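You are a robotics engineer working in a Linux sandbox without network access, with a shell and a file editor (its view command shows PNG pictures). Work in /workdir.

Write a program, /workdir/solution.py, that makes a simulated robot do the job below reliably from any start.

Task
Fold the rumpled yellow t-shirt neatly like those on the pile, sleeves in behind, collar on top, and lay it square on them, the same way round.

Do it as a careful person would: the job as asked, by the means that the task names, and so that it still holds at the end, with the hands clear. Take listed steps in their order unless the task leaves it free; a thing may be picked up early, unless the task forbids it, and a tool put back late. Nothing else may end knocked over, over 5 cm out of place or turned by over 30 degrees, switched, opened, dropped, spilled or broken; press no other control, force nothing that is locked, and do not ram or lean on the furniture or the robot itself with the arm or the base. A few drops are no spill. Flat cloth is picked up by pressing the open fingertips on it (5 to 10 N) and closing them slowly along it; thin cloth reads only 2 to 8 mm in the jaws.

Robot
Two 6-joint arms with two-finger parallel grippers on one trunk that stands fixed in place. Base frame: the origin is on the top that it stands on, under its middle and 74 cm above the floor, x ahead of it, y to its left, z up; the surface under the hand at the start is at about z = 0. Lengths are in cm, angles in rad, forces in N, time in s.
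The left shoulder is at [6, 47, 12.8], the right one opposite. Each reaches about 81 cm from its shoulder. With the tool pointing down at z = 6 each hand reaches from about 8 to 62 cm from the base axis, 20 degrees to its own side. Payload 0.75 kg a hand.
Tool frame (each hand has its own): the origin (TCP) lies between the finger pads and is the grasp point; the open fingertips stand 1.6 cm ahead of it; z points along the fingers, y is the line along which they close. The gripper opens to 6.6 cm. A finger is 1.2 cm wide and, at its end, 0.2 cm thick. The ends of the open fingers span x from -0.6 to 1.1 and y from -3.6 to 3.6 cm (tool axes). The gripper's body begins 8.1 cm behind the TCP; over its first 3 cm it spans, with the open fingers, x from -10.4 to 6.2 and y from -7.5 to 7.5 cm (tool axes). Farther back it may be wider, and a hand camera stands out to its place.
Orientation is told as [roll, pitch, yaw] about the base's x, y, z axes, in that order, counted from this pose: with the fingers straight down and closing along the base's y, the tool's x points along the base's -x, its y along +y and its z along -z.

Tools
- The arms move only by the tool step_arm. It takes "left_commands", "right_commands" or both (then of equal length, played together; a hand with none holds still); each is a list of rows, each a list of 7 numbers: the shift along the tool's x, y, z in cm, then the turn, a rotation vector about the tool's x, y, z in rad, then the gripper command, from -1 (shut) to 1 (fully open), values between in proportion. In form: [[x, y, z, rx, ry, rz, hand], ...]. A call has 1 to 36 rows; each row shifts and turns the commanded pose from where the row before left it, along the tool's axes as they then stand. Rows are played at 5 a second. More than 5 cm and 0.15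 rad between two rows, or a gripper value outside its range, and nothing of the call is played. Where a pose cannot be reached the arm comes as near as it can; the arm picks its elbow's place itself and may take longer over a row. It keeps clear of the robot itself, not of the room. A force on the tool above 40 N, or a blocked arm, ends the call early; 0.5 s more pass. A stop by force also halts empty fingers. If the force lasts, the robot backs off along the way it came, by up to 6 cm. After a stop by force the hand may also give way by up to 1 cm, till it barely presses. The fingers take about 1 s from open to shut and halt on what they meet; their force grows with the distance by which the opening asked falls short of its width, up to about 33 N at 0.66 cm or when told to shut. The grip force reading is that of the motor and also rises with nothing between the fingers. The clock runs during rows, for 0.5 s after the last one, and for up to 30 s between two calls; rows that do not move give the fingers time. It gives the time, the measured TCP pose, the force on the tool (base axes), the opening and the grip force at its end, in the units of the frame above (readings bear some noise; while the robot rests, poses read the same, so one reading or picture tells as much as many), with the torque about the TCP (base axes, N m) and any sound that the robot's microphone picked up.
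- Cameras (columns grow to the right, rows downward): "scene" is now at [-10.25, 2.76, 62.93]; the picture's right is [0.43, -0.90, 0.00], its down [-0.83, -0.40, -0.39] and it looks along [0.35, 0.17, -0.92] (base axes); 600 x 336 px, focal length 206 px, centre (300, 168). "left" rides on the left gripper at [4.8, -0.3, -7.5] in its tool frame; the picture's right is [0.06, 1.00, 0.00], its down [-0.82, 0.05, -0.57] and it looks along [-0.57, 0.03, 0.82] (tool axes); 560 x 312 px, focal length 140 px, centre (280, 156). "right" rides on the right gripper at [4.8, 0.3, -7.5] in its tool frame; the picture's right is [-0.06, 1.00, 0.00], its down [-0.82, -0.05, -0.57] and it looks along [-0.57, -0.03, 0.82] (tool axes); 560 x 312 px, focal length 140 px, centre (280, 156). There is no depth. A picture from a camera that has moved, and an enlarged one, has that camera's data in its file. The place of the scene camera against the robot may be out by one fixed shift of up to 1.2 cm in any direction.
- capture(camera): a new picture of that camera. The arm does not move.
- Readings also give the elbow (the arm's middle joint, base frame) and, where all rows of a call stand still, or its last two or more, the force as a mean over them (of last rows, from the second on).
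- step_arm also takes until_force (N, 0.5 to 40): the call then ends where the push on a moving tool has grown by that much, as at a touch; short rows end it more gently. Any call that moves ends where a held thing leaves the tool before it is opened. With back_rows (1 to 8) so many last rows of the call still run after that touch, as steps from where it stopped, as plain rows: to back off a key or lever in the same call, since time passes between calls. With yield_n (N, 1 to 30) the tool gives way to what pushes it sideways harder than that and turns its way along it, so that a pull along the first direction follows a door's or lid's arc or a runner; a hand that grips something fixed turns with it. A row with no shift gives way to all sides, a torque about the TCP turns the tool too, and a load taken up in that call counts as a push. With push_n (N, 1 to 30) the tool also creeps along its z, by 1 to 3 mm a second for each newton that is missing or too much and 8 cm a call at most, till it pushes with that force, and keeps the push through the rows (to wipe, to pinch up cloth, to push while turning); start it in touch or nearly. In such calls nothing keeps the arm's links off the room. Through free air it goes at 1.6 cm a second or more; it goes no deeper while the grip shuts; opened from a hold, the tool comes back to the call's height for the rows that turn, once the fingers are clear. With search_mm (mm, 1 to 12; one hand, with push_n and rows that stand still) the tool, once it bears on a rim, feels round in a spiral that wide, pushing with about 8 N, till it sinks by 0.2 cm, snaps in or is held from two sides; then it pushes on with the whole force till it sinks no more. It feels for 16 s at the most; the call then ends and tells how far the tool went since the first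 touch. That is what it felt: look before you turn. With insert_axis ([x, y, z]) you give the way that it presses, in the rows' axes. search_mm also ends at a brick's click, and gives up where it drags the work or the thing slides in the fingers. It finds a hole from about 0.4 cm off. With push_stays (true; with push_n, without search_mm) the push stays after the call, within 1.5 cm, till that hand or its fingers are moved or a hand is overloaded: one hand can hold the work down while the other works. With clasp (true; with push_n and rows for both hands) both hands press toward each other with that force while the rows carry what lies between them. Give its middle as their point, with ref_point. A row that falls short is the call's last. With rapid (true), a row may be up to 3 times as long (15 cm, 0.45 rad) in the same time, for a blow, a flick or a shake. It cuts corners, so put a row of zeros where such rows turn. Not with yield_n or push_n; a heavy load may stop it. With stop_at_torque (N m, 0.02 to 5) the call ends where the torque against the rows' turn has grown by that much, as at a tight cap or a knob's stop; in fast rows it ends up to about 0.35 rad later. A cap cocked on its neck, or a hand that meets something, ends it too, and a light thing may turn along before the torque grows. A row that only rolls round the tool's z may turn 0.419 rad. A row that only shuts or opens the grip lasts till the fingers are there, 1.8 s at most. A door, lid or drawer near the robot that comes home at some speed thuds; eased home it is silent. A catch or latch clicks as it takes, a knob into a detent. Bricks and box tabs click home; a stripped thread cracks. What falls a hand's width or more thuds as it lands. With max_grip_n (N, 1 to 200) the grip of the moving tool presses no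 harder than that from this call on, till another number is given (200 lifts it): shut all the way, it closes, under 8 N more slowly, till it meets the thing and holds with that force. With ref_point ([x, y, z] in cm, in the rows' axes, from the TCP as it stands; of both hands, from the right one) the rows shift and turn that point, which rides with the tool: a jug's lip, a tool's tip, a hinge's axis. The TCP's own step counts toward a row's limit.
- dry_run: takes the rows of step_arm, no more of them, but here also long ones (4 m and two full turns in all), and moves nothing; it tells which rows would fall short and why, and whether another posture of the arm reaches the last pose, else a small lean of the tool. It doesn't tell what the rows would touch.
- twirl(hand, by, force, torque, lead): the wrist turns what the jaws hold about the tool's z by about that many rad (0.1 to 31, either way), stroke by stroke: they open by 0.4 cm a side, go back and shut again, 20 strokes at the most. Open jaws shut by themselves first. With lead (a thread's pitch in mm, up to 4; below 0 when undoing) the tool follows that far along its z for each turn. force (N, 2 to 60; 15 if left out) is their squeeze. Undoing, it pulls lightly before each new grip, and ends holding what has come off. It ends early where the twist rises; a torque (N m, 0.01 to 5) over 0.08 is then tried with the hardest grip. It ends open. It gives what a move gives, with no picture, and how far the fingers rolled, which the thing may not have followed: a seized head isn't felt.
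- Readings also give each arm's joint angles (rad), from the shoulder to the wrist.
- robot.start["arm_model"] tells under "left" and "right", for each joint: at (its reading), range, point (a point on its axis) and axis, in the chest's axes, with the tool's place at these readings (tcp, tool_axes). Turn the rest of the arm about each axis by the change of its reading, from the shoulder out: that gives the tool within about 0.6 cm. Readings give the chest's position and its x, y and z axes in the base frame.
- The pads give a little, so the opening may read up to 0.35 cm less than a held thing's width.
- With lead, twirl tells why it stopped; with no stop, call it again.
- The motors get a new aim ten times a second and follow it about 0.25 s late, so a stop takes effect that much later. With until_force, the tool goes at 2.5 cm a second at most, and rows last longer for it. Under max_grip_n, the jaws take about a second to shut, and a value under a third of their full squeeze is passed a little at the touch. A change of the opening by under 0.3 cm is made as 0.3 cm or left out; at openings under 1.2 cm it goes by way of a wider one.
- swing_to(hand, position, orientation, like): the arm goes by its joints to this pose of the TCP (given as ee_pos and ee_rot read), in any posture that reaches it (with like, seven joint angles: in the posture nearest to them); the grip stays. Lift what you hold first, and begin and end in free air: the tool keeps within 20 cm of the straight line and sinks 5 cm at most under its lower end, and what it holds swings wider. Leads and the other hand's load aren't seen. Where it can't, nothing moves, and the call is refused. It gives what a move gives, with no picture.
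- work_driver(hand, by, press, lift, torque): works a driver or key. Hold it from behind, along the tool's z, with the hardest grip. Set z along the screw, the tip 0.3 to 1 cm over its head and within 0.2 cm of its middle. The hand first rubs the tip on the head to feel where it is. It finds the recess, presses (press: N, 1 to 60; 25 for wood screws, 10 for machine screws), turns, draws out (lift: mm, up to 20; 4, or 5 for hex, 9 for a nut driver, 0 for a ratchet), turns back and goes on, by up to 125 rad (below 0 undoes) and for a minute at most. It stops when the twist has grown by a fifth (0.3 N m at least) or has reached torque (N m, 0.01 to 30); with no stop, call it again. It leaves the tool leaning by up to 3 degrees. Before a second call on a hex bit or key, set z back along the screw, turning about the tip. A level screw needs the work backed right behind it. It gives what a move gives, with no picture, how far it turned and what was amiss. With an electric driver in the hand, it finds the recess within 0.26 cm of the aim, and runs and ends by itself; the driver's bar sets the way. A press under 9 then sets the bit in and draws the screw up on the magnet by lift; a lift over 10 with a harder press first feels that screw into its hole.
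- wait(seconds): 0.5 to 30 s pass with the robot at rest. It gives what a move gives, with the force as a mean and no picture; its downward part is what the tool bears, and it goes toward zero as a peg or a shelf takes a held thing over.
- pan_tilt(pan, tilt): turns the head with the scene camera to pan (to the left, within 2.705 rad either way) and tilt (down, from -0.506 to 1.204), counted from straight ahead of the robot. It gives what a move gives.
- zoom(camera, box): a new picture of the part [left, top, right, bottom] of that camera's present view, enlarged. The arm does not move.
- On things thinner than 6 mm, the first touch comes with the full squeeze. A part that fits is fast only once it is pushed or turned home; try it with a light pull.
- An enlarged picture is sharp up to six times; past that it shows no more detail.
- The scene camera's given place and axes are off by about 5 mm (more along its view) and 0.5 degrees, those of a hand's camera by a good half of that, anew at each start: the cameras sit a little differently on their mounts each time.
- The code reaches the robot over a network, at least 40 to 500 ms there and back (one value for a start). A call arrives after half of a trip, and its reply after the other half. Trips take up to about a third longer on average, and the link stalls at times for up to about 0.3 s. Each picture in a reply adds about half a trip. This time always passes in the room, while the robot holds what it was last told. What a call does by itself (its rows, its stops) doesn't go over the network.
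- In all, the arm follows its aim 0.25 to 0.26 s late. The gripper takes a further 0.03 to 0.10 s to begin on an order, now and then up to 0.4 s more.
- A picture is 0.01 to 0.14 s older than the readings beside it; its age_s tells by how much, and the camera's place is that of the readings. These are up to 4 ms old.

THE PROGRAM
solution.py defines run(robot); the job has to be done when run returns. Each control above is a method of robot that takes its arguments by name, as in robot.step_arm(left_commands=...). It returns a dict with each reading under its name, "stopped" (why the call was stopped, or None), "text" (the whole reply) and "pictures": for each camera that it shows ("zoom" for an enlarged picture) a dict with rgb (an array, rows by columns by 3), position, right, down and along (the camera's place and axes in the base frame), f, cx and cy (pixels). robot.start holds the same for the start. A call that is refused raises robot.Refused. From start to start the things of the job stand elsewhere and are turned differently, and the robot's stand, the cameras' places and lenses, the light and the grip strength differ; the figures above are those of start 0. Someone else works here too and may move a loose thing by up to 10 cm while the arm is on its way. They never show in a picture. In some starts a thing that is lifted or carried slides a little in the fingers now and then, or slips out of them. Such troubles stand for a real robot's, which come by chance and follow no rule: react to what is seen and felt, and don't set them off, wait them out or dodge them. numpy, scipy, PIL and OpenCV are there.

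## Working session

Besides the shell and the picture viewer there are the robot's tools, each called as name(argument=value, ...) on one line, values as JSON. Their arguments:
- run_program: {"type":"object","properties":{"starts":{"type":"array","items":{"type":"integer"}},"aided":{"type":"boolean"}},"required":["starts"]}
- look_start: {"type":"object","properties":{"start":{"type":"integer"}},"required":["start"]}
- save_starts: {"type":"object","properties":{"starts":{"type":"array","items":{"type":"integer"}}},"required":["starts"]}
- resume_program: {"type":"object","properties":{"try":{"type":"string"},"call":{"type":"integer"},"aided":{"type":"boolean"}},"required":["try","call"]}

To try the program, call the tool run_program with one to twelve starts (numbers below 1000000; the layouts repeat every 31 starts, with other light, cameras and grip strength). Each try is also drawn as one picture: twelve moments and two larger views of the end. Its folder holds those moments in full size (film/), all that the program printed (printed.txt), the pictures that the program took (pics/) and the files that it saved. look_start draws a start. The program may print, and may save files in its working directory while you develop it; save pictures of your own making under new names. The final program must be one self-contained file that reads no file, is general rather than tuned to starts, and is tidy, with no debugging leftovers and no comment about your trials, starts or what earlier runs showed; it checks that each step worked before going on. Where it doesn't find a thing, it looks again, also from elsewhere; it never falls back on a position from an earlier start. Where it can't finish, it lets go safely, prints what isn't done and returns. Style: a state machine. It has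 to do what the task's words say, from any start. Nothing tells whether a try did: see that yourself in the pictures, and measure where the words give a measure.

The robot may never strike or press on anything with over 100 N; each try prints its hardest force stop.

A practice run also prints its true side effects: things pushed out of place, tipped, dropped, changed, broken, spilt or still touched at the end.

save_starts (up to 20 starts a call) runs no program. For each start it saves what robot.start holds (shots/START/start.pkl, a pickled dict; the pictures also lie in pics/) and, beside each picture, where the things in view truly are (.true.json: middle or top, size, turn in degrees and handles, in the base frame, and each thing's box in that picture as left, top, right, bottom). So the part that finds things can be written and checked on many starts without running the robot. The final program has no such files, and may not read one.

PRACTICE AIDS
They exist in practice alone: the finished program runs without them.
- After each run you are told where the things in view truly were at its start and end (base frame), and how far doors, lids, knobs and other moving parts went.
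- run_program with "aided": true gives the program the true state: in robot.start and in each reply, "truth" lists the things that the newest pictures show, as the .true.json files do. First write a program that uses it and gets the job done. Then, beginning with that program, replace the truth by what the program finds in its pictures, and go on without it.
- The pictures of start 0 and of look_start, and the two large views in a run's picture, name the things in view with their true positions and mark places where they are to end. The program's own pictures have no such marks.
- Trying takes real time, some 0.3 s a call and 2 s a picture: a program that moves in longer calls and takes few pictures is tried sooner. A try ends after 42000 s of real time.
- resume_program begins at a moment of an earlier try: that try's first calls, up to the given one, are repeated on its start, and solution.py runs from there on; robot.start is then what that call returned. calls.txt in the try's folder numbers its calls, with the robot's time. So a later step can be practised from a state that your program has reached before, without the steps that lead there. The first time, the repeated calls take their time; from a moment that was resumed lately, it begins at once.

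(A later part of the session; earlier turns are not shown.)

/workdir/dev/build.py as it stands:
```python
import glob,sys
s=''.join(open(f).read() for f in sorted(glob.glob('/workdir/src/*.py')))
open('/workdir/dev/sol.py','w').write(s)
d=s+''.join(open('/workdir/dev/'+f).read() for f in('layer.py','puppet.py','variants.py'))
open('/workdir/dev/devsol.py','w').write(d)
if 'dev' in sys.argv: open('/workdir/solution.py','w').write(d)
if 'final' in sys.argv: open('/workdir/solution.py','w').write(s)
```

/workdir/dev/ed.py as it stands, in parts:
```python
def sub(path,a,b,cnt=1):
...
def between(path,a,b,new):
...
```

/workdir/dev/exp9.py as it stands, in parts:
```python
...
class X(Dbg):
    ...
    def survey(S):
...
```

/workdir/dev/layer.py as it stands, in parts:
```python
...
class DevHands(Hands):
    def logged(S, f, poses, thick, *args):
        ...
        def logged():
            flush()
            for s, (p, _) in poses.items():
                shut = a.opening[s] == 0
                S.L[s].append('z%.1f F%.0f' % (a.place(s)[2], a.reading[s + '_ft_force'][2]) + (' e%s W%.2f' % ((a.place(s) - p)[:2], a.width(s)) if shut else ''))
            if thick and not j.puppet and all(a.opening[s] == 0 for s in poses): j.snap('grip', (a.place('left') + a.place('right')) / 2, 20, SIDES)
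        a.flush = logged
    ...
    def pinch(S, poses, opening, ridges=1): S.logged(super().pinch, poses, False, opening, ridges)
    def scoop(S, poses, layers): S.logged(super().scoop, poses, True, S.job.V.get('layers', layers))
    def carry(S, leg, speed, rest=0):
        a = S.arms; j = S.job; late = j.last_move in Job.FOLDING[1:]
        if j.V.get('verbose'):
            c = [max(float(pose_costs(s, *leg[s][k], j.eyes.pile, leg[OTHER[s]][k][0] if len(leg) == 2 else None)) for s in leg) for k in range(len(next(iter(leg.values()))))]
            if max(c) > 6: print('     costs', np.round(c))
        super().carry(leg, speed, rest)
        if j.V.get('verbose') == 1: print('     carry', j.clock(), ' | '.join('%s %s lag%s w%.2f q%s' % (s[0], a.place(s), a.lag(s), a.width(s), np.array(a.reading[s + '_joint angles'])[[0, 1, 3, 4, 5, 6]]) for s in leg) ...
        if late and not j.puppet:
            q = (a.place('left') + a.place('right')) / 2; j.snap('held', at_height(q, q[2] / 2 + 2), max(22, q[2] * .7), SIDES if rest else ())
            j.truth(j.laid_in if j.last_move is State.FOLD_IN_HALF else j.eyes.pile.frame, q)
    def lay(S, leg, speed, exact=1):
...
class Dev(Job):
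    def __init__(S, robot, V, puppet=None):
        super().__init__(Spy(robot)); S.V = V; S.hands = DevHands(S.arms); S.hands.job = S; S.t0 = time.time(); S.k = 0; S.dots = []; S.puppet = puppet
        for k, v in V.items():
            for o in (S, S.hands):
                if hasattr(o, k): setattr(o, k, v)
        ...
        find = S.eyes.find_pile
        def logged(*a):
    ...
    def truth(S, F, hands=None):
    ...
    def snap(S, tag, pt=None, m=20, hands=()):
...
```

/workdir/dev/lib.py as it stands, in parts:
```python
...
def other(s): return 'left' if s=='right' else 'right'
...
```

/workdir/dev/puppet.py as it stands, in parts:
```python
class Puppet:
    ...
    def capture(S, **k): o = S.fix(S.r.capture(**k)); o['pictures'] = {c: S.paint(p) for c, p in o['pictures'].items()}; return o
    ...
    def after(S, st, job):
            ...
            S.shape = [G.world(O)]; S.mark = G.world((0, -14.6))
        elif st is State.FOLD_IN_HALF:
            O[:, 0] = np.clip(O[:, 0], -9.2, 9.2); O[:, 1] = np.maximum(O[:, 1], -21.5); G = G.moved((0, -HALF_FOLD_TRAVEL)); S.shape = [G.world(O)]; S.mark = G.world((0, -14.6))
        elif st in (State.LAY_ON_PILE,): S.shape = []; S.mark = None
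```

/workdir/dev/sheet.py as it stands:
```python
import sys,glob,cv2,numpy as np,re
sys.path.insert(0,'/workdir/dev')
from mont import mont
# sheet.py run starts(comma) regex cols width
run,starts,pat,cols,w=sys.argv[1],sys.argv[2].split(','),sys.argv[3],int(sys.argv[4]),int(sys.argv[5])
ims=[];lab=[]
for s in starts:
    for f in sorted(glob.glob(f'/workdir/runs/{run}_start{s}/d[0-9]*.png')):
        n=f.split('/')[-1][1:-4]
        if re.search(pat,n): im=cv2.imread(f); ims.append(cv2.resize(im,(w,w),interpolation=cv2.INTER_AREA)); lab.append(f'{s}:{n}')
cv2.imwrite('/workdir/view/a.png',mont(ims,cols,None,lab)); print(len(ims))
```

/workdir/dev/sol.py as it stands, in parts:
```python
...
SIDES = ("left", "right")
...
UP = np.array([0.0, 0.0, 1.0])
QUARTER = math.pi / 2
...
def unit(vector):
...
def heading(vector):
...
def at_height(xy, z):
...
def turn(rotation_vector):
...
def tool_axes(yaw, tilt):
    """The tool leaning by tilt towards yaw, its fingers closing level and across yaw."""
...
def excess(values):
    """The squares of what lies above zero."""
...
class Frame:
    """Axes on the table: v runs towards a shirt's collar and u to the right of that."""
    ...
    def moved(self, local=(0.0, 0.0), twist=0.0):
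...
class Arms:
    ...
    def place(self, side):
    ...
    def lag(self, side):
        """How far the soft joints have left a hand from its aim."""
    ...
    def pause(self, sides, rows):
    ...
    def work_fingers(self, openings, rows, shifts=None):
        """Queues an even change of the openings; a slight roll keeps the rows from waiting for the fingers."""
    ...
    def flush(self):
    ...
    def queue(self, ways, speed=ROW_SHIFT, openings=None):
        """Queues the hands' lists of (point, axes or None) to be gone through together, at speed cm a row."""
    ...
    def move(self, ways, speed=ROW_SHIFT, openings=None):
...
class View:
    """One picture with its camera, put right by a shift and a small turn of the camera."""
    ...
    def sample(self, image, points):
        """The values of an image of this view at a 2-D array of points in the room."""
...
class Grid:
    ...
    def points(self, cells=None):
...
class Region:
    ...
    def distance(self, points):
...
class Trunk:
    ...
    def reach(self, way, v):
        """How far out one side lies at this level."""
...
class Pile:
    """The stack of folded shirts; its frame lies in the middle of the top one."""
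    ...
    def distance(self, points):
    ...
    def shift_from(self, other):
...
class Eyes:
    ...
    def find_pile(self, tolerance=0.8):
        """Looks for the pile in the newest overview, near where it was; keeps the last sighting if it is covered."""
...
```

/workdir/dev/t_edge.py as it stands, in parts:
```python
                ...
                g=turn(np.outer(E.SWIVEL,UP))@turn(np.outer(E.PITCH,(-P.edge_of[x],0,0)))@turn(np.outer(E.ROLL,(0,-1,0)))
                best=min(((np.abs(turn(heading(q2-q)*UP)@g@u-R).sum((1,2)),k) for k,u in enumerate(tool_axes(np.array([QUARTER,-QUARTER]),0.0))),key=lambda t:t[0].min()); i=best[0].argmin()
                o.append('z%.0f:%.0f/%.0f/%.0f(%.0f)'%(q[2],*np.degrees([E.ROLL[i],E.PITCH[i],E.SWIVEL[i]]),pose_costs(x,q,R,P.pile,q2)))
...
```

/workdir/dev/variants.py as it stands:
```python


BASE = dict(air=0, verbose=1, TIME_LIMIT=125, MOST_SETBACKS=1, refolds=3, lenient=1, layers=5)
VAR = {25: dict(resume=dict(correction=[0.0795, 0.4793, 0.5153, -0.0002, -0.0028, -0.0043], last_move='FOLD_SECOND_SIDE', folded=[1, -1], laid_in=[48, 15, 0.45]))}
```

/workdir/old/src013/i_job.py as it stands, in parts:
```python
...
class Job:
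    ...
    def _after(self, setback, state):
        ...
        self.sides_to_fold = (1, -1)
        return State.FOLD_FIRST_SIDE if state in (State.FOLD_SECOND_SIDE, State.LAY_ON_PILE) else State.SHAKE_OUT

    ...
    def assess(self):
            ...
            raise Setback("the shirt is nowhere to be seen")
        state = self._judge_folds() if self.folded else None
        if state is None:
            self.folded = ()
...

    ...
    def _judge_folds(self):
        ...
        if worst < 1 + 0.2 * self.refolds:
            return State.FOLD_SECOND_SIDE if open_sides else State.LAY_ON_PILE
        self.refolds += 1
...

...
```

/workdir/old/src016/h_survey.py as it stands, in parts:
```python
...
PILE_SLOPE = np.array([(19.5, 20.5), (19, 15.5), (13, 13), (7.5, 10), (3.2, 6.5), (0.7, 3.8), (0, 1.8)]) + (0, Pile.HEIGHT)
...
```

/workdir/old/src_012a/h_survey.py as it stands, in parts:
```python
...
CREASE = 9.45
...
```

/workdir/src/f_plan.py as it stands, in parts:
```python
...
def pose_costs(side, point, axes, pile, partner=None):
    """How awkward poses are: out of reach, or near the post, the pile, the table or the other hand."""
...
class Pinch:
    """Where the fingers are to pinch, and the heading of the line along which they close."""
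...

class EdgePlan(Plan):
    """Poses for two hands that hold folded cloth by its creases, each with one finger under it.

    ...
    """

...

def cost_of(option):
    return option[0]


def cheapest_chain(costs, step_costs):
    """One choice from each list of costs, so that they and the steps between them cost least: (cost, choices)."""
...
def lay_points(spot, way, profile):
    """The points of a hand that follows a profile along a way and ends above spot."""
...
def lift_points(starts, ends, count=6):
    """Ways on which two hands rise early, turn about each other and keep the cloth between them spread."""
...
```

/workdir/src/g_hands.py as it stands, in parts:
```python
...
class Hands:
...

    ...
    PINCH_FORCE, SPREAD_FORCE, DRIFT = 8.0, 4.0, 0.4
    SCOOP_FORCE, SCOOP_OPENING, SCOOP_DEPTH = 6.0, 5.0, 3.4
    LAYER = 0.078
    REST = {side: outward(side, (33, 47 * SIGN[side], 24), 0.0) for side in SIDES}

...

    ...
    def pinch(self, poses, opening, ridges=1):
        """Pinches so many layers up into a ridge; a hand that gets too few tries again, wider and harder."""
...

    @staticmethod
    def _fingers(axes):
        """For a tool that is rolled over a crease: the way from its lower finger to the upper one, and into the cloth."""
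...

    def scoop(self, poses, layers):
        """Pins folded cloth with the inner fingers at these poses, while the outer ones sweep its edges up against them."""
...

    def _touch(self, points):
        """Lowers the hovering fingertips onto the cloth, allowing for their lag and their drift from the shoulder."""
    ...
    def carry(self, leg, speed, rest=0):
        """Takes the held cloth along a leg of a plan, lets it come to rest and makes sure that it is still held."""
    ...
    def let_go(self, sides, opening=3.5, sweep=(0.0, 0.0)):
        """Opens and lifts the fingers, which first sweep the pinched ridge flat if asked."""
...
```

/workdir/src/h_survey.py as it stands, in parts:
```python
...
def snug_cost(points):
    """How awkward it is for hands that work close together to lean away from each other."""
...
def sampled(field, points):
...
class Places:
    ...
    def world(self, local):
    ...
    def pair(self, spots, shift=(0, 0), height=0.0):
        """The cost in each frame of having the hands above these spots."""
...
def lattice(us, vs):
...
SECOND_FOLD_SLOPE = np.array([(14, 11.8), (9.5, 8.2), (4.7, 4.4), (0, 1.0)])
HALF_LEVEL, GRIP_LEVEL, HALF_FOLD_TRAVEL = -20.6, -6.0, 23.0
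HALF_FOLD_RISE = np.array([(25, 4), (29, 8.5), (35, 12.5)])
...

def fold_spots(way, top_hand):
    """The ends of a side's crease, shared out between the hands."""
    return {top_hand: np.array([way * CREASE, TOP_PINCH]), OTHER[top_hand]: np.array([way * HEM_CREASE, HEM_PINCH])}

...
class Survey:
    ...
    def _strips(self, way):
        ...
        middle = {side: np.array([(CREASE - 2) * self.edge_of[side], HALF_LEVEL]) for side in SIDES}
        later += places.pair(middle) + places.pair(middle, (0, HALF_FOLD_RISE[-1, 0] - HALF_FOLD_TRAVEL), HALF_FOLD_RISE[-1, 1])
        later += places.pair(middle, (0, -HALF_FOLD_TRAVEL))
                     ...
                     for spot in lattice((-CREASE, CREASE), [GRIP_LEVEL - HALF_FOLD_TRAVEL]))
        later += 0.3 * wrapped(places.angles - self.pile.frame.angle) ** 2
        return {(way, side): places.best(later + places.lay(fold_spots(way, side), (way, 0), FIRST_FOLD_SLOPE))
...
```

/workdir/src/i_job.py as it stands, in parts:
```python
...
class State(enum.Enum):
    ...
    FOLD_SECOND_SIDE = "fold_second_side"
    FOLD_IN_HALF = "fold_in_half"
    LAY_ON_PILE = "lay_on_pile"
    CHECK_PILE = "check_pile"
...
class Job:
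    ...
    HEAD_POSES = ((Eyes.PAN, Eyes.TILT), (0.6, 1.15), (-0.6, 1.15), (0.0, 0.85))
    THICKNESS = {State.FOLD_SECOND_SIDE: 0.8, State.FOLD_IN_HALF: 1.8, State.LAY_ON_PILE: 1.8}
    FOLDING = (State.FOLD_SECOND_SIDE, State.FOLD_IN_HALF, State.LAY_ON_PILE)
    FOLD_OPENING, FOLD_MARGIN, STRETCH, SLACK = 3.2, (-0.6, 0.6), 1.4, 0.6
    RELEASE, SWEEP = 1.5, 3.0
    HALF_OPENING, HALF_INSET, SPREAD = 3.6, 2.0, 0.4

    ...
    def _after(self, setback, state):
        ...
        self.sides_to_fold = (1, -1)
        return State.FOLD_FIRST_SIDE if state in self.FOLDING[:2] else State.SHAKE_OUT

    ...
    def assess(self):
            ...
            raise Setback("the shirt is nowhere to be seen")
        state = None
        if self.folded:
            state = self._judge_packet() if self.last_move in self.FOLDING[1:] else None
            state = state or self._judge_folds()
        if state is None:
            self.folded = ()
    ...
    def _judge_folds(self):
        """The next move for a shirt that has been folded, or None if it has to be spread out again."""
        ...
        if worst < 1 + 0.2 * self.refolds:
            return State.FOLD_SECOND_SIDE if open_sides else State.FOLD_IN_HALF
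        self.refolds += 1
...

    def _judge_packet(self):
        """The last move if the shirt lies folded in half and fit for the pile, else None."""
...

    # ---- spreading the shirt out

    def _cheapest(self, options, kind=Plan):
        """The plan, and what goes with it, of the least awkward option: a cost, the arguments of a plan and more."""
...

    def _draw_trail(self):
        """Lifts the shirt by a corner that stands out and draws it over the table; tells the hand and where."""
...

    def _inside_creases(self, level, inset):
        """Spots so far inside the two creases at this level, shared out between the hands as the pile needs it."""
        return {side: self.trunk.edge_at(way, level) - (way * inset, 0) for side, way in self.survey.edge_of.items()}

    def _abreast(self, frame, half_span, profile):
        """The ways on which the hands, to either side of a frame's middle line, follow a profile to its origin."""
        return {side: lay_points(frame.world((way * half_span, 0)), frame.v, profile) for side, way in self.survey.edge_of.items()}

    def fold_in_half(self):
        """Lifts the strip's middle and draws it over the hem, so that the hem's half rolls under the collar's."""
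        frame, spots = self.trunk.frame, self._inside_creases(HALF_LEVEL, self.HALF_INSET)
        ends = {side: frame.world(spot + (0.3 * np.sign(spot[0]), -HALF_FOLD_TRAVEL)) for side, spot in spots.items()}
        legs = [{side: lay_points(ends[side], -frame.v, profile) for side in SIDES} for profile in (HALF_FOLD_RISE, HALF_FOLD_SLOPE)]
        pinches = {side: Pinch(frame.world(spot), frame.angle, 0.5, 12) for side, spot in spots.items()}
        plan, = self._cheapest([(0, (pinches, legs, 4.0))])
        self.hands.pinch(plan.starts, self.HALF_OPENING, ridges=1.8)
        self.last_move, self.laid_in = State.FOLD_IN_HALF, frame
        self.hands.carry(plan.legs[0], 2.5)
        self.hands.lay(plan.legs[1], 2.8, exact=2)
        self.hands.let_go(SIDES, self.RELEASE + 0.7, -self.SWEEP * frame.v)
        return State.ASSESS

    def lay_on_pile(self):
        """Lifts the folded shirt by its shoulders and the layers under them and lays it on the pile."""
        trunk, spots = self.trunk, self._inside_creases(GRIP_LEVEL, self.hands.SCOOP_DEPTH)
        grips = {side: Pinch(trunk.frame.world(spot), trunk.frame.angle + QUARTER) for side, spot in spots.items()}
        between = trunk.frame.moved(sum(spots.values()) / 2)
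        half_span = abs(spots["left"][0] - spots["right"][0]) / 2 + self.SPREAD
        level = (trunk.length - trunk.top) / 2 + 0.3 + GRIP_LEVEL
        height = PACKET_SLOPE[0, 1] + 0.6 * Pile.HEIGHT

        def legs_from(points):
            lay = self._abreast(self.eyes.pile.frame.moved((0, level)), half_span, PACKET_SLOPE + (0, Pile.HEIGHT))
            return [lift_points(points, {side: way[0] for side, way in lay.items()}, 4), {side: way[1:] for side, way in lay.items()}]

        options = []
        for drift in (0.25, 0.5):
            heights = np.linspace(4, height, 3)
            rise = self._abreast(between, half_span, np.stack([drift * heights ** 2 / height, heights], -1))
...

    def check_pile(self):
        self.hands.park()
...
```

```bash
cd /workdir; python - <<'E'
import sys; sys.path.insert(0,'dev')
from ed import *
between('src/f_plan.py','class EdgePlan','def cost_of','''class AbreastPlan(Plan):
    """Poses for two hands that lean away from each other and hold a fold which runs from one to the other.

    A tool keeps its lean, so that the cloth is not turned in its own plane. It pitches about the fold
    as the cloth comes to lie on the pile, and swivels a little if need be. edge_of tells for each
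    hand whether it is on the shirt's right (1) or on its left (-1).
    """

    LEAN, PITCH, SWIVEL = np.radians(np.mgrid[22:80:8, -45:76:15, -30:31:15].reshape(3, -1))
    TUCK = 0.0

    def __init__(self, pile, starts, legs, edge_of):
        self.edge_of = edge_of
        super().__init__(pile, starts, legs)

    def _axes_along(self, side, start, points, partners):
        grips = (turn(np.outer(self.SWIVEL, UP)) @ turn(np.outer(self.PITCH, (-self.edge_of[side], 0, 0)))
                 @ turn(np.outer(self.LEAN, (0, -1, 0))))
        lying = np.clip(1 - (points[:, 2] - points[-1, 2]) / 14, 0, 1) * (self.pile.distance(points) < 0)
        chains = []
        for upright in tool_axes(np.array([0, math.pi]), 0.0):
            options = [turn(heading(between) * UP) @ grips @ upright for between in partners - points]
            costs = [0.35 * (pose_costs(side, point, option, self.pile, partner) + 6 * self.SWIVEL ** 2
                             + (3 + 6 * share + 30 * (point[2] < 3)) * (self.PITCH - 0.7 * share) ** 2)
                     for point, option, partner, share in zip(points, options, partners, lying)]
            if isinstance(start, Pinch):
                costs[0] = 3 * costs[0] + 1000 * self.PITCH ** 2 + 20 * self.SWIVEL ** 2
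                leans = np.radians([30, 38, 46, 54])
            else:
                leans = [math.asin(start[1][:, 2] @ unit(partners[0] - points[0])) - self.TUCK]
                options[0], costs[0] = start[1][None], np.zeros(1)
            steps = [3 - before.reshape(-1, 9) @ after.reshape(-1, 9).T for before, after in zip(options, options[1:])]
            steps = [3 * step + 20 * excess(step - 1) for step in steps]
            for lean in leans:
                slips = [self.LEAN[:len(cost)] - lean - self.TUCK * (point[2] > 5) for point, cost in zip(points, costs)]
                total, chosen = cheapest_chain([cost + (len(cost) > 1) * (5 * slip ** 2 + 20 * excess(-slip))
                                                for cost, slip in zip(costs, slips)], steps)
                chains.append((total + 8 * (lean - 0.8) ** 2, [option[index] for option, index in zip(options, chosen)]))
        return min(chains, key=cost_of)


''')
between('src/g_hands.py','    @staticmethod\n    def _fingers','    def _touch','''    def take_ruck(self, poses):
        """Draws the pinched ridge up into a ruck, and shuts the fingers round all of its layers at these poses."""
        arms = self.arms
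        arms.queue({side: [(at_height(arms.aim[side][0], self.RUCK_HEIGHT + 1), None)] for side in poses}, 1.5)
        arms.pause(poses, 1)
        arms.work_fingers(dict.fromkeys(poses, self.RUCK_OPENING), 4)
        arms.move({side: [(point + 0.7 * UP, axes)] for side, (point, axes) in poses.items()}, 1.5)
        arms.queue({side: [(point - arms.lag(side), axes)] for side, (point, axes) in poses.items()})
        arms.work_fingers(dict.fromkeys(poses, 0.0), 5)
        arms.pause(poses, 1)
        arms.flush()

''')
sub('src/g_hands.py','    SCOOP_FORCE, SCOOP_OPENING, SCOOP_DEPTH = 6.0, 5.0, 3.4\n','    RUCK_HEIGHT, RUCK_OPENING = 4.0, 5.5\n')
between('src/h_survey.py','HALF_LEVEL, GRIP_LEVEL','\n\ndef fold_spots','''PILE_SLOPE = np.array([(21, 21), (21, 16.5), (16, 14.3), (11, 11.3), (6, 7.5), (2, 3.9), (0, 1.6)])
HALF_LEVEL = -22.3
''')
between('src/h_survey.py','        later += places.pair(middle) + places','        later += 0.3 * wrapped','''        later += places.pair(middle) + places.pair(middle, height=22)
        later += snug_cost({side: places.world(spot) for side, spot in middle.items()})
        later += sum(0.15 * excess(8 - sampled(self.floor.things, places.world(spot))) for spot in lattice((-CREASE, CREASE), [HALF_LEVEL]))
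''')
between('src/i_job.py','    def _judge_packet','    # ---- spreading','')
sub('src/i_job.py','''        state = None
        if self.folded:
            state = self._judge_packet() if self.last_move in self.FOLDING[1:] else None
            state = state or self._judge_folds()
''','''        state = self._judge_folds() if self.folded else None
''')
sub('src/i_job.py','    FOLD_IN_HALF = "fold_in_half"\n','')
sub('src/i_job.py','State.FOLD_SECOND_SIDE: 0.8, State.FOLD_IN_HALF: 1.8, State.LAY_ON_PILE: 1.8}','State.FOLD_SECOND_SIDE: 0.8, State.LAY_ON_PILE: 0.8}')
sub('src/i_job.py','(State.FOLD_SECOND_SIDE, State.FOLD_IN_HALF, State.LAY_ON_PILE)','(State.FOLD_SECOND_SIDE, State.LAY_ON_PILE)')
sub('src/i_job.py','self.FOLDING[:2]','self.FOLDING')
sub('src/i_job.py','else State.FOLD_IN_HALF','else State.LAY_ON_PILE')
sub('src/i_job.py','HALF_OPENING, HALF_INSET, SPREAD = 3.6, 2.0, 0.4','HALF_OPENING, HALF_INSET, BITE_INSET, BITE_HEIGHT, BITE = 3.6, 2.0, 4.5, 1.6, 3.8')
between('src/i_job.py','    def _inside_creases','    def check_pile','''    def _inside_creases(self, level, inset):
        """Spots so far inside the two creases at this level, shared out between the hands as the pile needs it."""
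        return {side: np.array([way * (self.trunk.reach(way, level) - inset), level]) for side, way in self.survey.edge_of.items()}

    def lay_on_pile(self):
        """Lifts the strip by its middle and the sides that lie under it, and lays it on the pile with the collar on top."""
        trunk, frame, edge_of = self.trunk, self.trunk.frame, self.survey.edge_of
        level = -trunk.length / 2 - 0.9
        pinches = {side: Pinch(frame.world(spot), frame.angle, 0.5) for side, spot in self._inside_creases(level, self.HALF_INSET).items()}
        bites = {side: at_height(frame.world(spot), self.BITE_HEIGHT) for side, spot in self._inside_creases(level, self.BITE_INSET).items()}
        half_span = np.linalg.norm(bites["left"] - bites["right"]) / 2 + 0.2
        rise = {side: at_height([point] * 3, (8, 16, 24)) for side, point in bites.items()}

        def legs_from(points):
            end = self.eyes.pile.frame.moved((0, self.BITE + (level - trunk.top) / 2 + 0.3))
            lay = {side: lay_points(end.world((way * half_span, 0)), -end.v, PILE_SLOPE + (0, Pile.HEIGHT)) for side, way in edge_of.items()}
            return [lift_points(points, {side: way[0] for side, way in lay.items()}, 4), {side: way[1:] for side, way in lay.items()}]

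        legs = [{side: point[None] for side, point in bites.items()}, rise, *legs_from({side: way[-1] for side, way in rise.items()})]
        plan, = self._cheapest([(0, (pinches, legs, edge_of))], AbreastPlan)
        self.hands.pinch(plan.starts, self.HALF_OPENING, ridges=1.8)
        self.last_move, self.laid_in = State.LAY_ON_PILE, frame
        self.hands.take_ruck({side: poses[0] for side, poses in plan.legs[0].items()})
        self.hands.carry(plan.legs[1], 2.6, rest=2)
        planned_for = self.eyes.pile
        self.eyes.capture()
        self.eyes.find_pile(0.35)
        if self.eyes.pile.shift_from(planned_for) > 2.0:
            legs = legs_from({side: self.arms.aim[side][0] for side in SIDES})
            plan, = self._cheapest([(0, (dict(self.arms.aim), legs, edge_of))], AbreastPlan)
        else:
            self.eyes.pile = planned_for
        self.hands.carry(plan.legs[-2], 2.8, rest=3)
        self.hands.lay(plan.legs[-1], 2.5, exact=len(PILE_SLOPE) - 3)
        self.hands.let_go(SIDES, self.RELEASE + 1, -(self.BITE + 1) * self.eyes.pile.frame.v)
        return State.CHECK_PILE

''')
s=open('dev/layer.py').read()
i=s.index('    def _judge_packet'); j=s.index('    def _draw_trail'); s=s[:i]+s[j:]
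s=s.replace("    def scoop(S, poses, layers): S.logged(super().scoop, poses, True, S.job.V.get('layers', layers))","    def take_ruck(S, poses): S.logged(super().take_ruck, poses, True)")
s=s.replace('EdgePlan','AbreastPlan').replace("j.truth(j.laid_in if j.last_move is State.FOLD_IN_HALF else j.eyes.pile.frame, q)","j.truth(Frame(q[:2], heading(a.place('left') - a.place('right')) + QUARTER * j.survey.edge_of['left']), q)")
s=s.replace("            if thick and not j.puppet and all(a.opening[s] == 0 for s in poses): j.snap('grip', (a.place('left') + a.place('right')) / 2, 20, SIDES)","            if thick and not j.puppet: j.snap('grip', (a.place('left') + a.place('right')) / 2, 14, SIDES)")
s=s.replace("for o in (S, S.hands):","for o in (S, S.hands, AbreastPlan):")
open('dev/layer.py','w').write(s)
between('dev/puppet.py','        elif st is State.FOLD_IN_HALF','        elif st in (State.LAY_ON_PILE','')
s=open('dev/t_edge.py').read().replace('EdgePlan','AbreastPlan').replace('E.ROLL','E.LEAN').replace('[QUARTER,-QUARTER]','[0,math.pi]'); open('dev/t_edge.py','w').write(s)
E
python dev/build.py; python dev/t_edge.py 25,5,9,27,19,3,12 2>&1 | tail -24
```

```text
== 25 10.9
l 0 z0:30/0/0(1) z2:38/0/0(3) z8:38/0/0(1) z16:46/0/0(0) z24:46/0/0(0) z25:46/0/0(0) z26:46/0/0(0) z27:46/0/0(0) z27:54/0/0(0) z23:46/0/0(1) z20:46/0/0(0) z18:46/15/0(0) z14:46/15/0(0) z10:46/30/-15(0) z8:46/30/-15(1)
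r 0 z0:46/0/0(1) z2:46/0/0(1) z8:46/15/0(0) z16:46/15/0(0) z24:46/15/-15(0) z25:46/15/-15(0) z26:46/15/0(0) z27:46/15/0(0) z27:46/15/0(0) z23:46/15/0(0) z20:46/15/0(0) z18:46/15/0(0) z14:46/15/0(0) z10:46/15/0(0) z8:46/15/0(1)
== 5 29.8
l 0 z0:30/0/0(1) z2:38/0/0(3) z8:38/0/0(1) z16:46/0/0(0) z24:46/0/0(0) z25:46/0/0(0) z26:46/0/0(0) z27:46/0/0(0) z27:46/0/0(0) z23:46/0/0(0) z20:46/0/0(0) z18:46/0/0(0) z14:46/15/-15(0) z10:46/15/-15(0) z8:46/15/-15(1)
r 0 z0:54/0/-30(6) z2:54/15/-30(1) z8:54/15/-30(1) z16:54/15/-30(1) z24:62/30/-30(0) z25:54/30/-15(1) z26:46/30/0(0) z27:46/15/0(0) z27:46/15/0(0) z23:46/15/0(0) z20:46/15/0(0) z18:46/15/0(0) z14:46/15/0(0) z10:46/15/0(0) z8:46/15/0(1)
== 9 11.5
l 0 z0:30/0/0(1) z2:38/0/0(3) z8:46/0/0(2) z16:46/0/0(0) z24:46/0/0(0) z25:46/0/0(0) z26:46/0/0(0) z27:54/0/0(0) z27:62/15/0(1) z23:62/15/0(0) z20:54/15/0(0) z18:54/15/0(0) z14:54/30/0(0) z10:54/30/0(0) z8:46/30/0(2)
r 0 z0:46/0/0(0) z2:46/0/0(0) z8:46/0/0(0) z16:46/15/0(0) z24:46/15/0(0) z25:46/15/0(0) z26:46/15/0(0) z27:46/15/0(0) z27:46/15/0(0) z23:46/15/0(0) z20:46/15/0(0) z18:46/15/0(0) z14:46/15/0(0) z10:46/15/0(0) z8:46/15/0(0)
== 27 18.9
l 0 z0:30/0/0(1) z2:38/0/0(3) z8:38/0/0(1) z16:46/0/0(0) z24:46/0/0(0) z25:46/0/0(0) z26:46/0/0(0) z27:46/0/0(0) z27:62/15/15(1) z23:54/30/0(1) z20:46/30/0(0) z18:46/30/0(0) z14:46/30/0(0) z10:46/30/0(0) z8:38/30/-15(1)
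r 1 z0:38/0/-15(1) z2:38/0/-15(1) z8:38/15/-15(0) z16:38/15/-15(1) z24:38/30/-15(0) z25:38/15/-15(0) z26:38/0/0(0) z27:38/0/0(0) z27:38/0/0(0) z23:38/0/0(0) z20:38/0/0(0) z18:38/0/0(1) z14:30/30/-15(0) z10:38/30/-15(0) z8:38/30/-15(1)
== 19 15.3
l 0 z0:30/0/0(1) z2:38/0/0(3) z8:38/0/0(1) z16:46/0/0(0) z24:46/0/0(0) z25:46/0/0(0) z26:46/0/0(0) z27:46/0/0(0) z27:54/15/0(1) z23:46/15/0(1) z20:46/15/0(0) z18:46/15/0(0) z14:46/15/0(0) z10:38/15/-15(1) z8:38/15/-30(3)
r 1 z0:30/0/0(0) z2:30/0/0(1) z8:30/15/0(0) z16:30/15/0(0) z24:38/15/-15(0) z25:30/15/0(0) z26:30/0/0(0) z27:30/0/0(0) z27:30/0/15(0) z23:30/0/15(0) z20:30/0/15(1) z18:30/30/0(1) z14:30/30/0(0) z10:30/30/0(0) z8:30/30/0(1)
== 3 16.9
l 0 z0:30/0/0(2) z2:38/0/0(3) z8:38/0/0(1) z16:46/0/0(0) z24:46/0/0(1) z25:46/0/0(0) z26:46/0/0(0) z27:46/0/0(0) z27:46/-15/15(0) z23:46/-15/15(0) z20:54/-15/30(1) z18:38/30/0(1) z14:38/30/0(0) z10:38/30/0(0) z8:38/30/0(1)
r 0 z0:46/0/0(0) z2:46/0/0(0) z8:46/0/0(0) z16:46/0/0(0) z24:46/0/0(0) z25:46/0/0(0) z26:46/0/0(0) z27:46/0/0(0) z27:54/0/15(0) z23:46/15/0(0) z20:46/15/0(0) z18:46/15/0(0) z14:46/30/0(0) z10:46/30/0(0) z8:46/30/0(1)
== 12 31.2
l 0 z0:30/0/0(1) z2:38/0/0(3) z8:46/0/0(2) z16:46/0/0(0) z24:46/0/0(0) z25:46/15/0(0) z26:46/30/0(0) z27:46/45/0(0) z27:78/75/30(9) z23:62/75/15(3) z20:46/60/0(1) z18:46/45/0(0) z14:46/30/0(0) z10:46/30/0(0) z8:46/30/0(1)
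r 0 z0:46/0/-15(1) z2:46/0/-15(1) z8:46/15/-15(1) z16:46/15/-15(0) z24:54/15/-15(1) z25:46/15/-15(0) z26:46/15/0(0) z27:46/15/0(0) z27:46/15/0(0) z23:46/15/0(0) z20:46/15/0(0) z18:46/15/0(0) z14:46/15/15(0) z10:46/15/15(1) z8:46/15/30(0)
```

```bash
cd /workdir; python dev/fake.py 25 "dict(TIME_LIMIT=400,verbose=2)" 2>&1 | tail -8 | cut -c1-250; python dev/build.py dev
```

```text
     press r r=61 tilt=46 z3.1 F0>z-0.3 F0>z-1.3 F0>z-2.3 F0>z-3.3 F0>z-4.3 F0 e[-0.2 -0.4] W1.20 13s
     press l r=40 tilt=38 z2.3 F0>z1.6 F0 e[0. 0.] W1.20 6s
     press r r=62 tilt=46 z2.3 F0>z1.6 F0 e[0. 0.] W1.20 6s
   find_pile err 0.24 shift 0.0
     laid [103] 165s/7 l err[ 0. -0. -0.] w1.20 | r err[-0.  0. -0.] w1.20
[104] 168s/7 CHECK_PILE
[106] 173s/7 DONE
The shirt lies folded on the pile.
```

resume_program(try="017_start25", call=81, aided=true)

```text
start 25: the program ran to its end; ended at 206 s after 45 calls; force stops 0; side effects: none; picture: runs/020_start25/film.png
truly, at the start (base frame, cm): yellow t-shirt middle [7.6, 15.0, 2.6], its own corners (two of the hem, then the upper outer ends) [[9.4, 14.5, 0.1], [5.4, 19.9, 0.1], [2.9, 23.2, 0.5], [14.9, 8.4, 0.1]], the middle of its top edge [6.3, 26.4, 0.1], 24% lying open; folded yellow t-shirt middle [24.6, -21.5, 5.2], turned -68.0 degrees; folded yellow t-shirt middle [25.0, -21.2, 3.1], turned -67.0 degrees; folded yellow t-shirt middle [24.7, -21.8, 1.0], turned -69.0 degrees; lunch box lid middle [47.7, 56.9, 6.7], turned to -0.0 degrees (shut 0.0, open 105.0); lunch box middle [48.0, 57.0, 2.2], turned -78.0 degrees; water bottle middle [48.0, -85.0, 10.7], turned -78.0 degrees
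truly, at the end (base frame, cm): yellow t-shirt middle [25.1, -20.8, 7.5], its own corners (two of the hem, then the upper outer ends) [[26.6, -9.7, 6.3], [37.2, -25.9, 7.0], [31.5, -14.6, 6.8], [32.2, -18.3, 7.7]], the middle of its top edge [35.6, -17.2, 5.7], 30% lying open; lunch box lid middle [47.7, 56.9, 6.7], turned to -0.0 degrees (shut 0.0, open 105.0); lunch box middle [48.0, 57.0, 2.2], turned -78.0 degrees; folded yellow t-shirt middle [24.6, -21.5, 5.2], turned -68.0 degrees; folded yellow t-shirt middle [25.0, -21.2, 3.1], turned -67.0 degrees; folded yellow t-shirt middle [24.7, -21.8, 1.0], turned -69.0 degrees; water bottle middle [48.0, -85.0, 10.7], turned -78.0 degrees
truly, parts that move: lunch box lid turns from 0 (shut) to 105 (open) degrees: -0 at the start, -0 to -0 on the way, -0 at the end
```

```bash
cd /workdir; cat runs/020_start25/log.txt | cut -c1-300; python dev/sheet.py 020 25 '.' 5 330
```

```text
{'resume': {'correction': [0.0795, 0.4793, 0.5153, -0.0002, -0.0028, -0.0043], 'last_move': 'FOLD_SECOND_SIDE', 'folded': [1, -1], 'laid_in': [48, 15, 0.45]}}
   pile [ 24.3 -21.5] 22 strips {'1l': (2.5, [33.0, 12.0], 38), '1r': (10.7, [17.0, 12.0], -68), '-1l': (3.3, [30.0, 21.0], 53), '-1r': (7.7, [27.0, 15.0], -60)}
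[4] 151s/8 look area 746 print 64 | folded (1, -1) len 42.8 top 1.4 hem(r 0.12 s 0.01) side-1(8.8..9.6 r 0.47 b 1.3) side1(7.6..8.4 r 0.06 b 0.1) print [  0.4 -13.2] wr 1
       truth  neck (-0.0 -0.3 0.2) own (-5.7 -42.4 0.2) (0.5 -41.9 0.2) (-8.2 -7.8 0.1) (3.7 -7.4 1.1) top 2.5 open 0.5 corners (7.5 0.3 0.6) (-10.2 -2.0 1.1) (-9.9 -41.6 0.8) (8.2 -41.4 0.9)
[4] 151s/8 LAY_ON_PILE
   plan [0.0] 9.8 [] {'l': [(0.5, 0.0, -0.9), (0.6, -0.0, -0.8), (0.6, -0.0, -0.8), (0.8, -0.0, -0.6), (0.7, 0.2, -0.7)], 'r': [(0.5, -0.0, -0.9), (0.6, -0.0, -0.8), (0.6, -0.0, -0.8), (0.6, -0.0, -0.8), (0.6, 0.2, -0.8)]} 0.2s
     press l r=40 tilt=30 z2.9 F3>z0.8 F12>z0.7 F13 e[-0.4 -0.4] W0.48 12s
     press r r=53 tilt=30 z2.6 F3>z0.3 F6>z0.2 F10 e[0.1 0. ] W0.67 12s
     press l r=43 tilt=38 z2.0 F1>z1.5 F1 e[-0.   0.2] W0.52 8s
     press r r=55 tilt=38 z1.8 F3>z1.1 F1 e[-0.2 -0.1] W0.44 8s
     carry [19] 176s/311 l [26.3 10.  22.5] lag[-0.   0.5 -1.5] w0.52 q[ 1.1 -0.2  1.9  0.   0.8 -0. ] | r [30.2  2.3 22. ] lag[ 0.1  0.1 -2. ] w0.41 q[ 0.9  0.5  1.   0.6  1.4 -1.1]
       truth hands(0.0 0.0 22.2) neck (1.0 2.7 1.2) own (-8.1 -2.6 4.7) (8.6 -0.9 2.7) (-2.3 -1.2 3.8) (0.7 0.9 5.3) top 24.3 open 0.12 
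   find_pile err 0.22 shift 0.1
     carry [25] 182s/451 l [ 35.4 -12.2  25.5] lag[ 0.5  0.3 -1.7] w0.52 q[ 1.1  0.5  1.   0.1  0.8 -0.1] | r [ 38.3 -20.3  26.1] lag[ 0.1  0.2 -1.1] w0.41 q[ 0.4  0.2  1.4  0.7  1.6 -1.5]
       truth hands(0.0 0.0 25.8) neck (3.7 2.0 4.9) own (-5.5 -2.2 7.0) (9.3 -1.0 6.9) (-0.8 -2.1 7.7) (2.1 0.9 8.7) top 28.4 open 0.11 
     carry [29] 185s/521 l [ 30.5 -14.3  18.9] lag[ 0.2  0.1 -1.6] w0.52 q[ 1.2  0.6  1.  -0.   0.8  0. ] | r [ 33.4 -22.5  19.5] lag[-0.1 -0.1 -1. ] w0.41 q[ 0.4 -0.   1.8  0.7  1.4 -1.7]
       truth hands(0.0 0.0 19.2) neck (2.4 6.9 0.2) own (-7.2 2.5 3.9) (9.4 3.1 2.1) (-1.6 3.5 4.8) (1.3 6.7 3.3) top 21.6 open 0.16 
     carry [31] 188s/653 l [ 17.8 -19.5  10.3] lag[ 0.7  0.3 -1.4] w0.48 q[ 1.6  0.8  0.9 -0.8  0.9  0.5] | r [ 20.6 -27.7  10.8] lag[-0.  -0.1 -0.3] w0.41 q[ 0.3 -0.5  2.6  0.8  1.  -2.1]
       truth hands(0.0 0.0 10.6) neck (0.1 18.4 4.6) own (-10.5 13.6 6.5) (8.5 17.0 6.2) (-4.0 16.3 6.7) (-0.3 16.0 7.5) top 12.8 open 0.28 
     carry [33] 189s/768 l [ 15.4 -20.4   7.8] lag[ 0.6  0.5 -1.4] w0.48 q[ 1.6  0.8  0.9 -0.7  0.9  0.3] | r [ 18.6 -28.5   7.9] lag[-0.2 -0.1 -0.1] w0.41 q[ 0.3 -0.5  2.7  0.9  1.  -2.2]
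       truth hands(0.0 0.0 7.9) neck (0.1 19.9 5.8) own (-10.1 14.5 6.6) (8.8 18.2 7.1) (-3.8 17.1 6.8) (-0.1 16.3 7.7) top 10.4 open 0.29 
     laid [34] 189s/781 l err[-0.1  0.1  0. ] w0.48 | r err[-0.2 -0.   0.1] w0.41
   TEXT 35 left hand out of reach, approached as far as the arm can: row 6 (row 6: the arm would meet the robot's body; short by 0.4 cm and 0.0 rad) / the left forearm leant on something, up to 5 N
   SETBACK [35] 191s/884 l [ 12.9 -21.7   7.8] w2.48 q[ 1.6  0.9  0.7 -0.7  1.   0.3] | r [ 15.2 -29.9   8.1] w2.52 q[ 0.3 -0.7  2.8  0.8  1.  -2.1]
lay_on_pile: a hand fell short of its pose
[36] 191s/892 RECOVER
   TEXT 38 the left forearm leant on something, up to 4 N
   find_pile err 0.49 shift 6.6
[45] 205s/1029 look area 45 print 0 collar 0.46 hems []
[45] 205s/1030 GIVE_UP
Not done: the shirt does not lie neatly folded on the pile.
FINISHED [45] 205s/1030 setbacks 1
18
```

View /workdir/view/a.png

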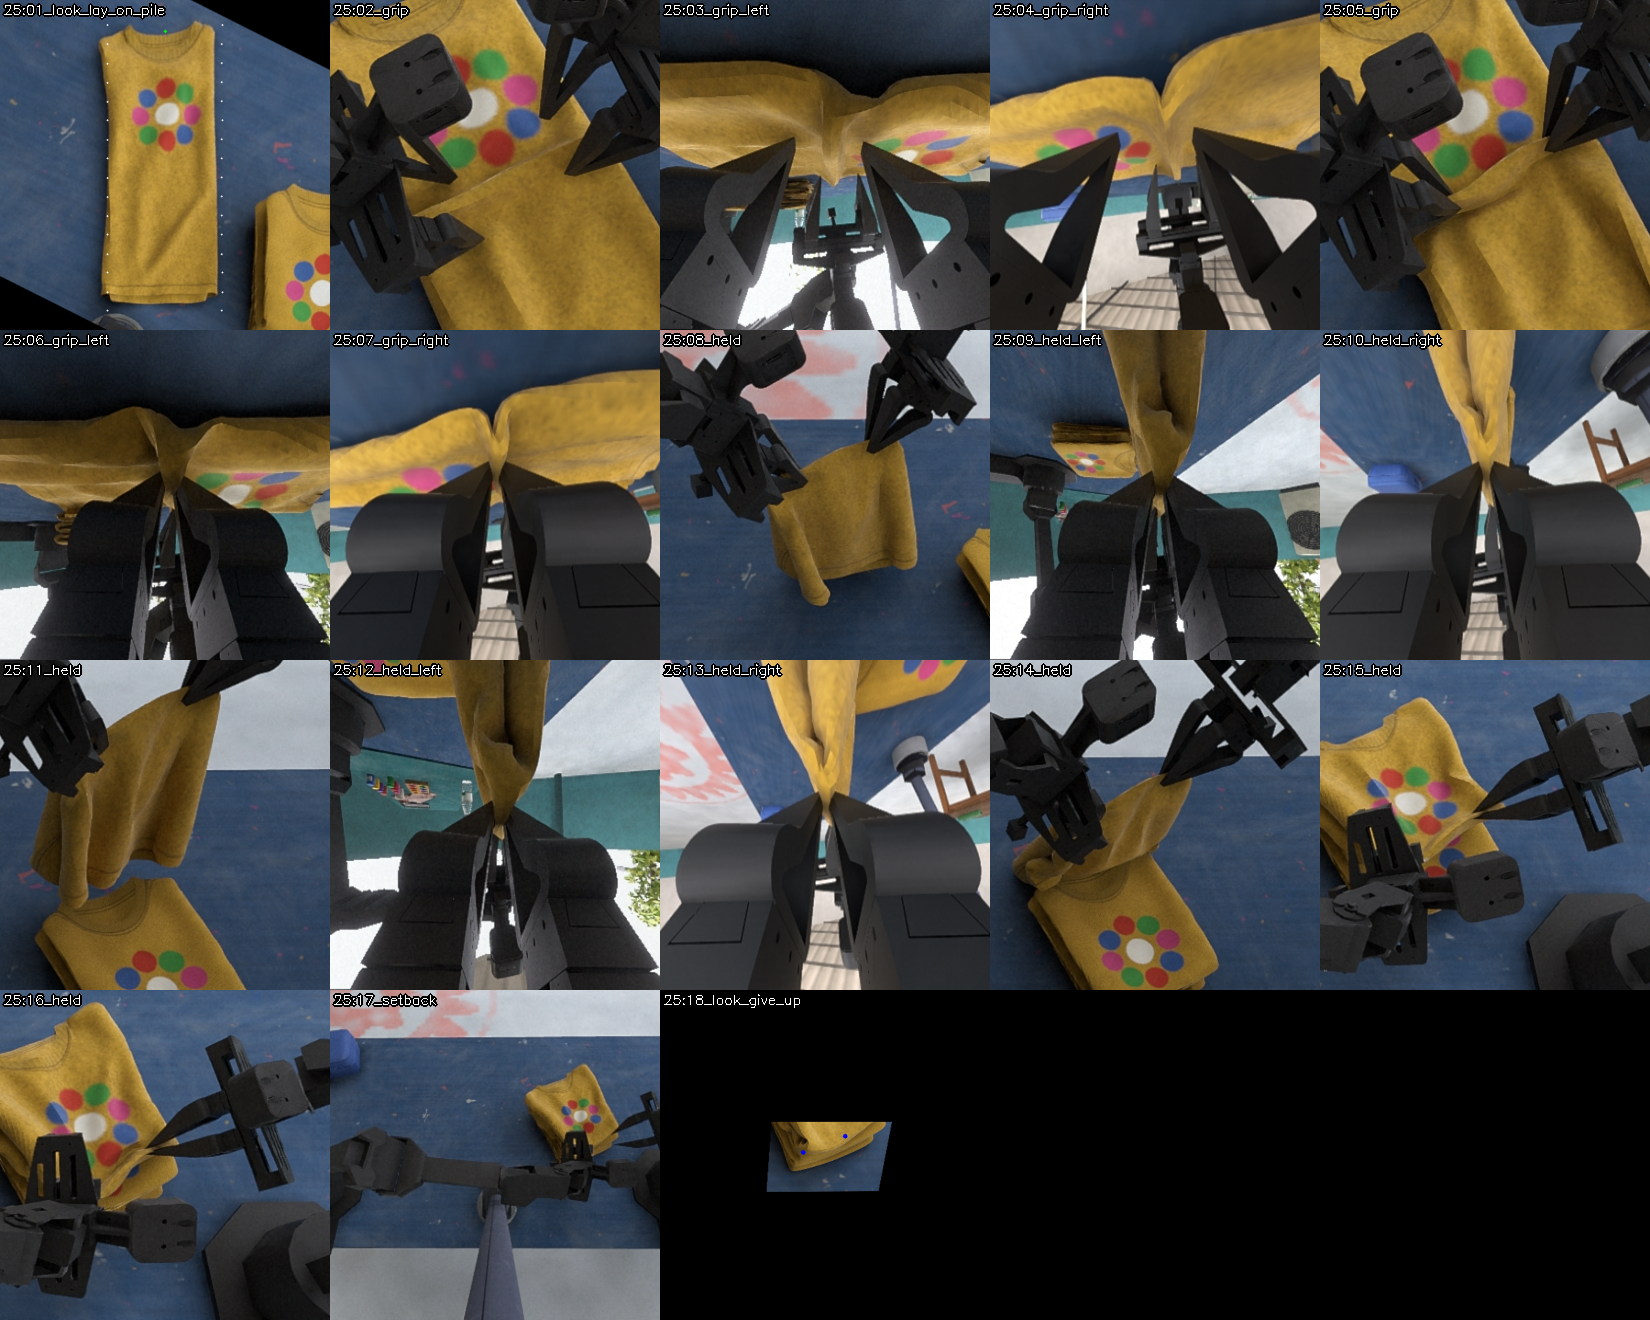

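```bash
cd /workdir; ls runs/020_start25/pics | tail -12; python - <<'E'
import cv2
im=cv2.imread('runs/020_start25/film.png'); print(im.shape); h=im.shape[0]; cv2.imwrite('view/a.png',im[int(h*.55):])
E
```

```text
138_zoom.json
138_zoom.png
141_zoom.json
141_zoom.png
143_zoom.json
143_zoom.png
145_scene.json
145_scene.png
154_scene.json
154_scene.png
155_zoom.json
155_zoom.png
(1000, 1280, 3)
```

View /workdir/view/a.png

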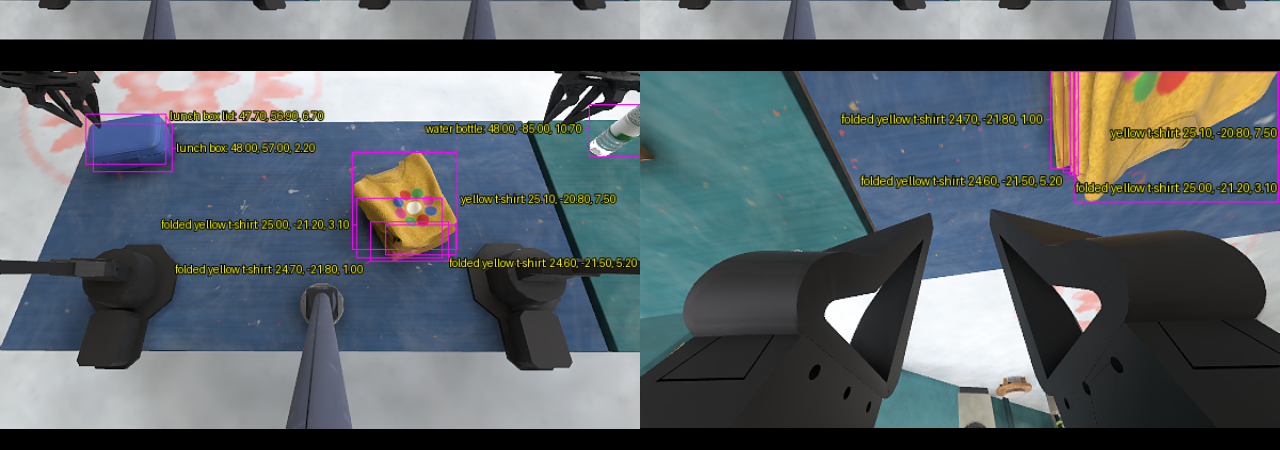

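```bash
cd /workdir; cat > dev/rect.py <<'E'
import sys,json; sys.path.insert(0,'/workdir/dev')
from sol import *
def load(p):
    j=json.load(open(p[:-4]+'.json')); j=j.get('camera',j) if isinstance(j.get('camera'),dict) else j
    return dict(j,rgb=cv2.imread(p)[...,::-1].copy())
def rect(p,F,z,half=20,ppc=14,corr=np.zeros(6)):
    v=View(load(p),corr); t=(np.arange(2*half*ppc)+.5)/ppc-half
    im=v.sample(v.rgb,at_height(F.world(np.stack(np.meshgrid(t,-t),-1)),z))[...,::-1].copy()
    cv2.rectangle(im,(int((half-9.45)*ppc),int((half-11.45)*ppc)),(int((half+9.45)*ppc),int((half+11.45)*ppc)),(0,0,255),1); return im
E
cat runs/020_start25/pics/154_scene.json | head -c 600; python - <<'E'
import sys; sys.path.insert(0,'dev')
from rect import *
im=rect('runs/020_start25/pics/154_scene.png',Frame((24.6,-21.5),math.radians(22)),7.5,corr=np.array([0.0795, 0.4793, 0.5153, -0.0002, -0.0028, -0.0043]))
ims=[im]+[cv2.resize(cv2.imread('runs/020_start25/'+n),(560,560)) for n in ('d08_held.png','d11_held.png')]
cv2.imwrite('view/a.png',np.hstack(ims))
E
```

```text
{"position": [-9.85, -0.01, 62.77], "right": [-0.0016, -1.0, 0.0], "down": [-0.932, 0.0015, -0.3624], "along": [0.3624, -0.0006, -0.932], "f": 239.3, "cx": 300.0, "cy": 168.0, "age_s": 0.127}
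```

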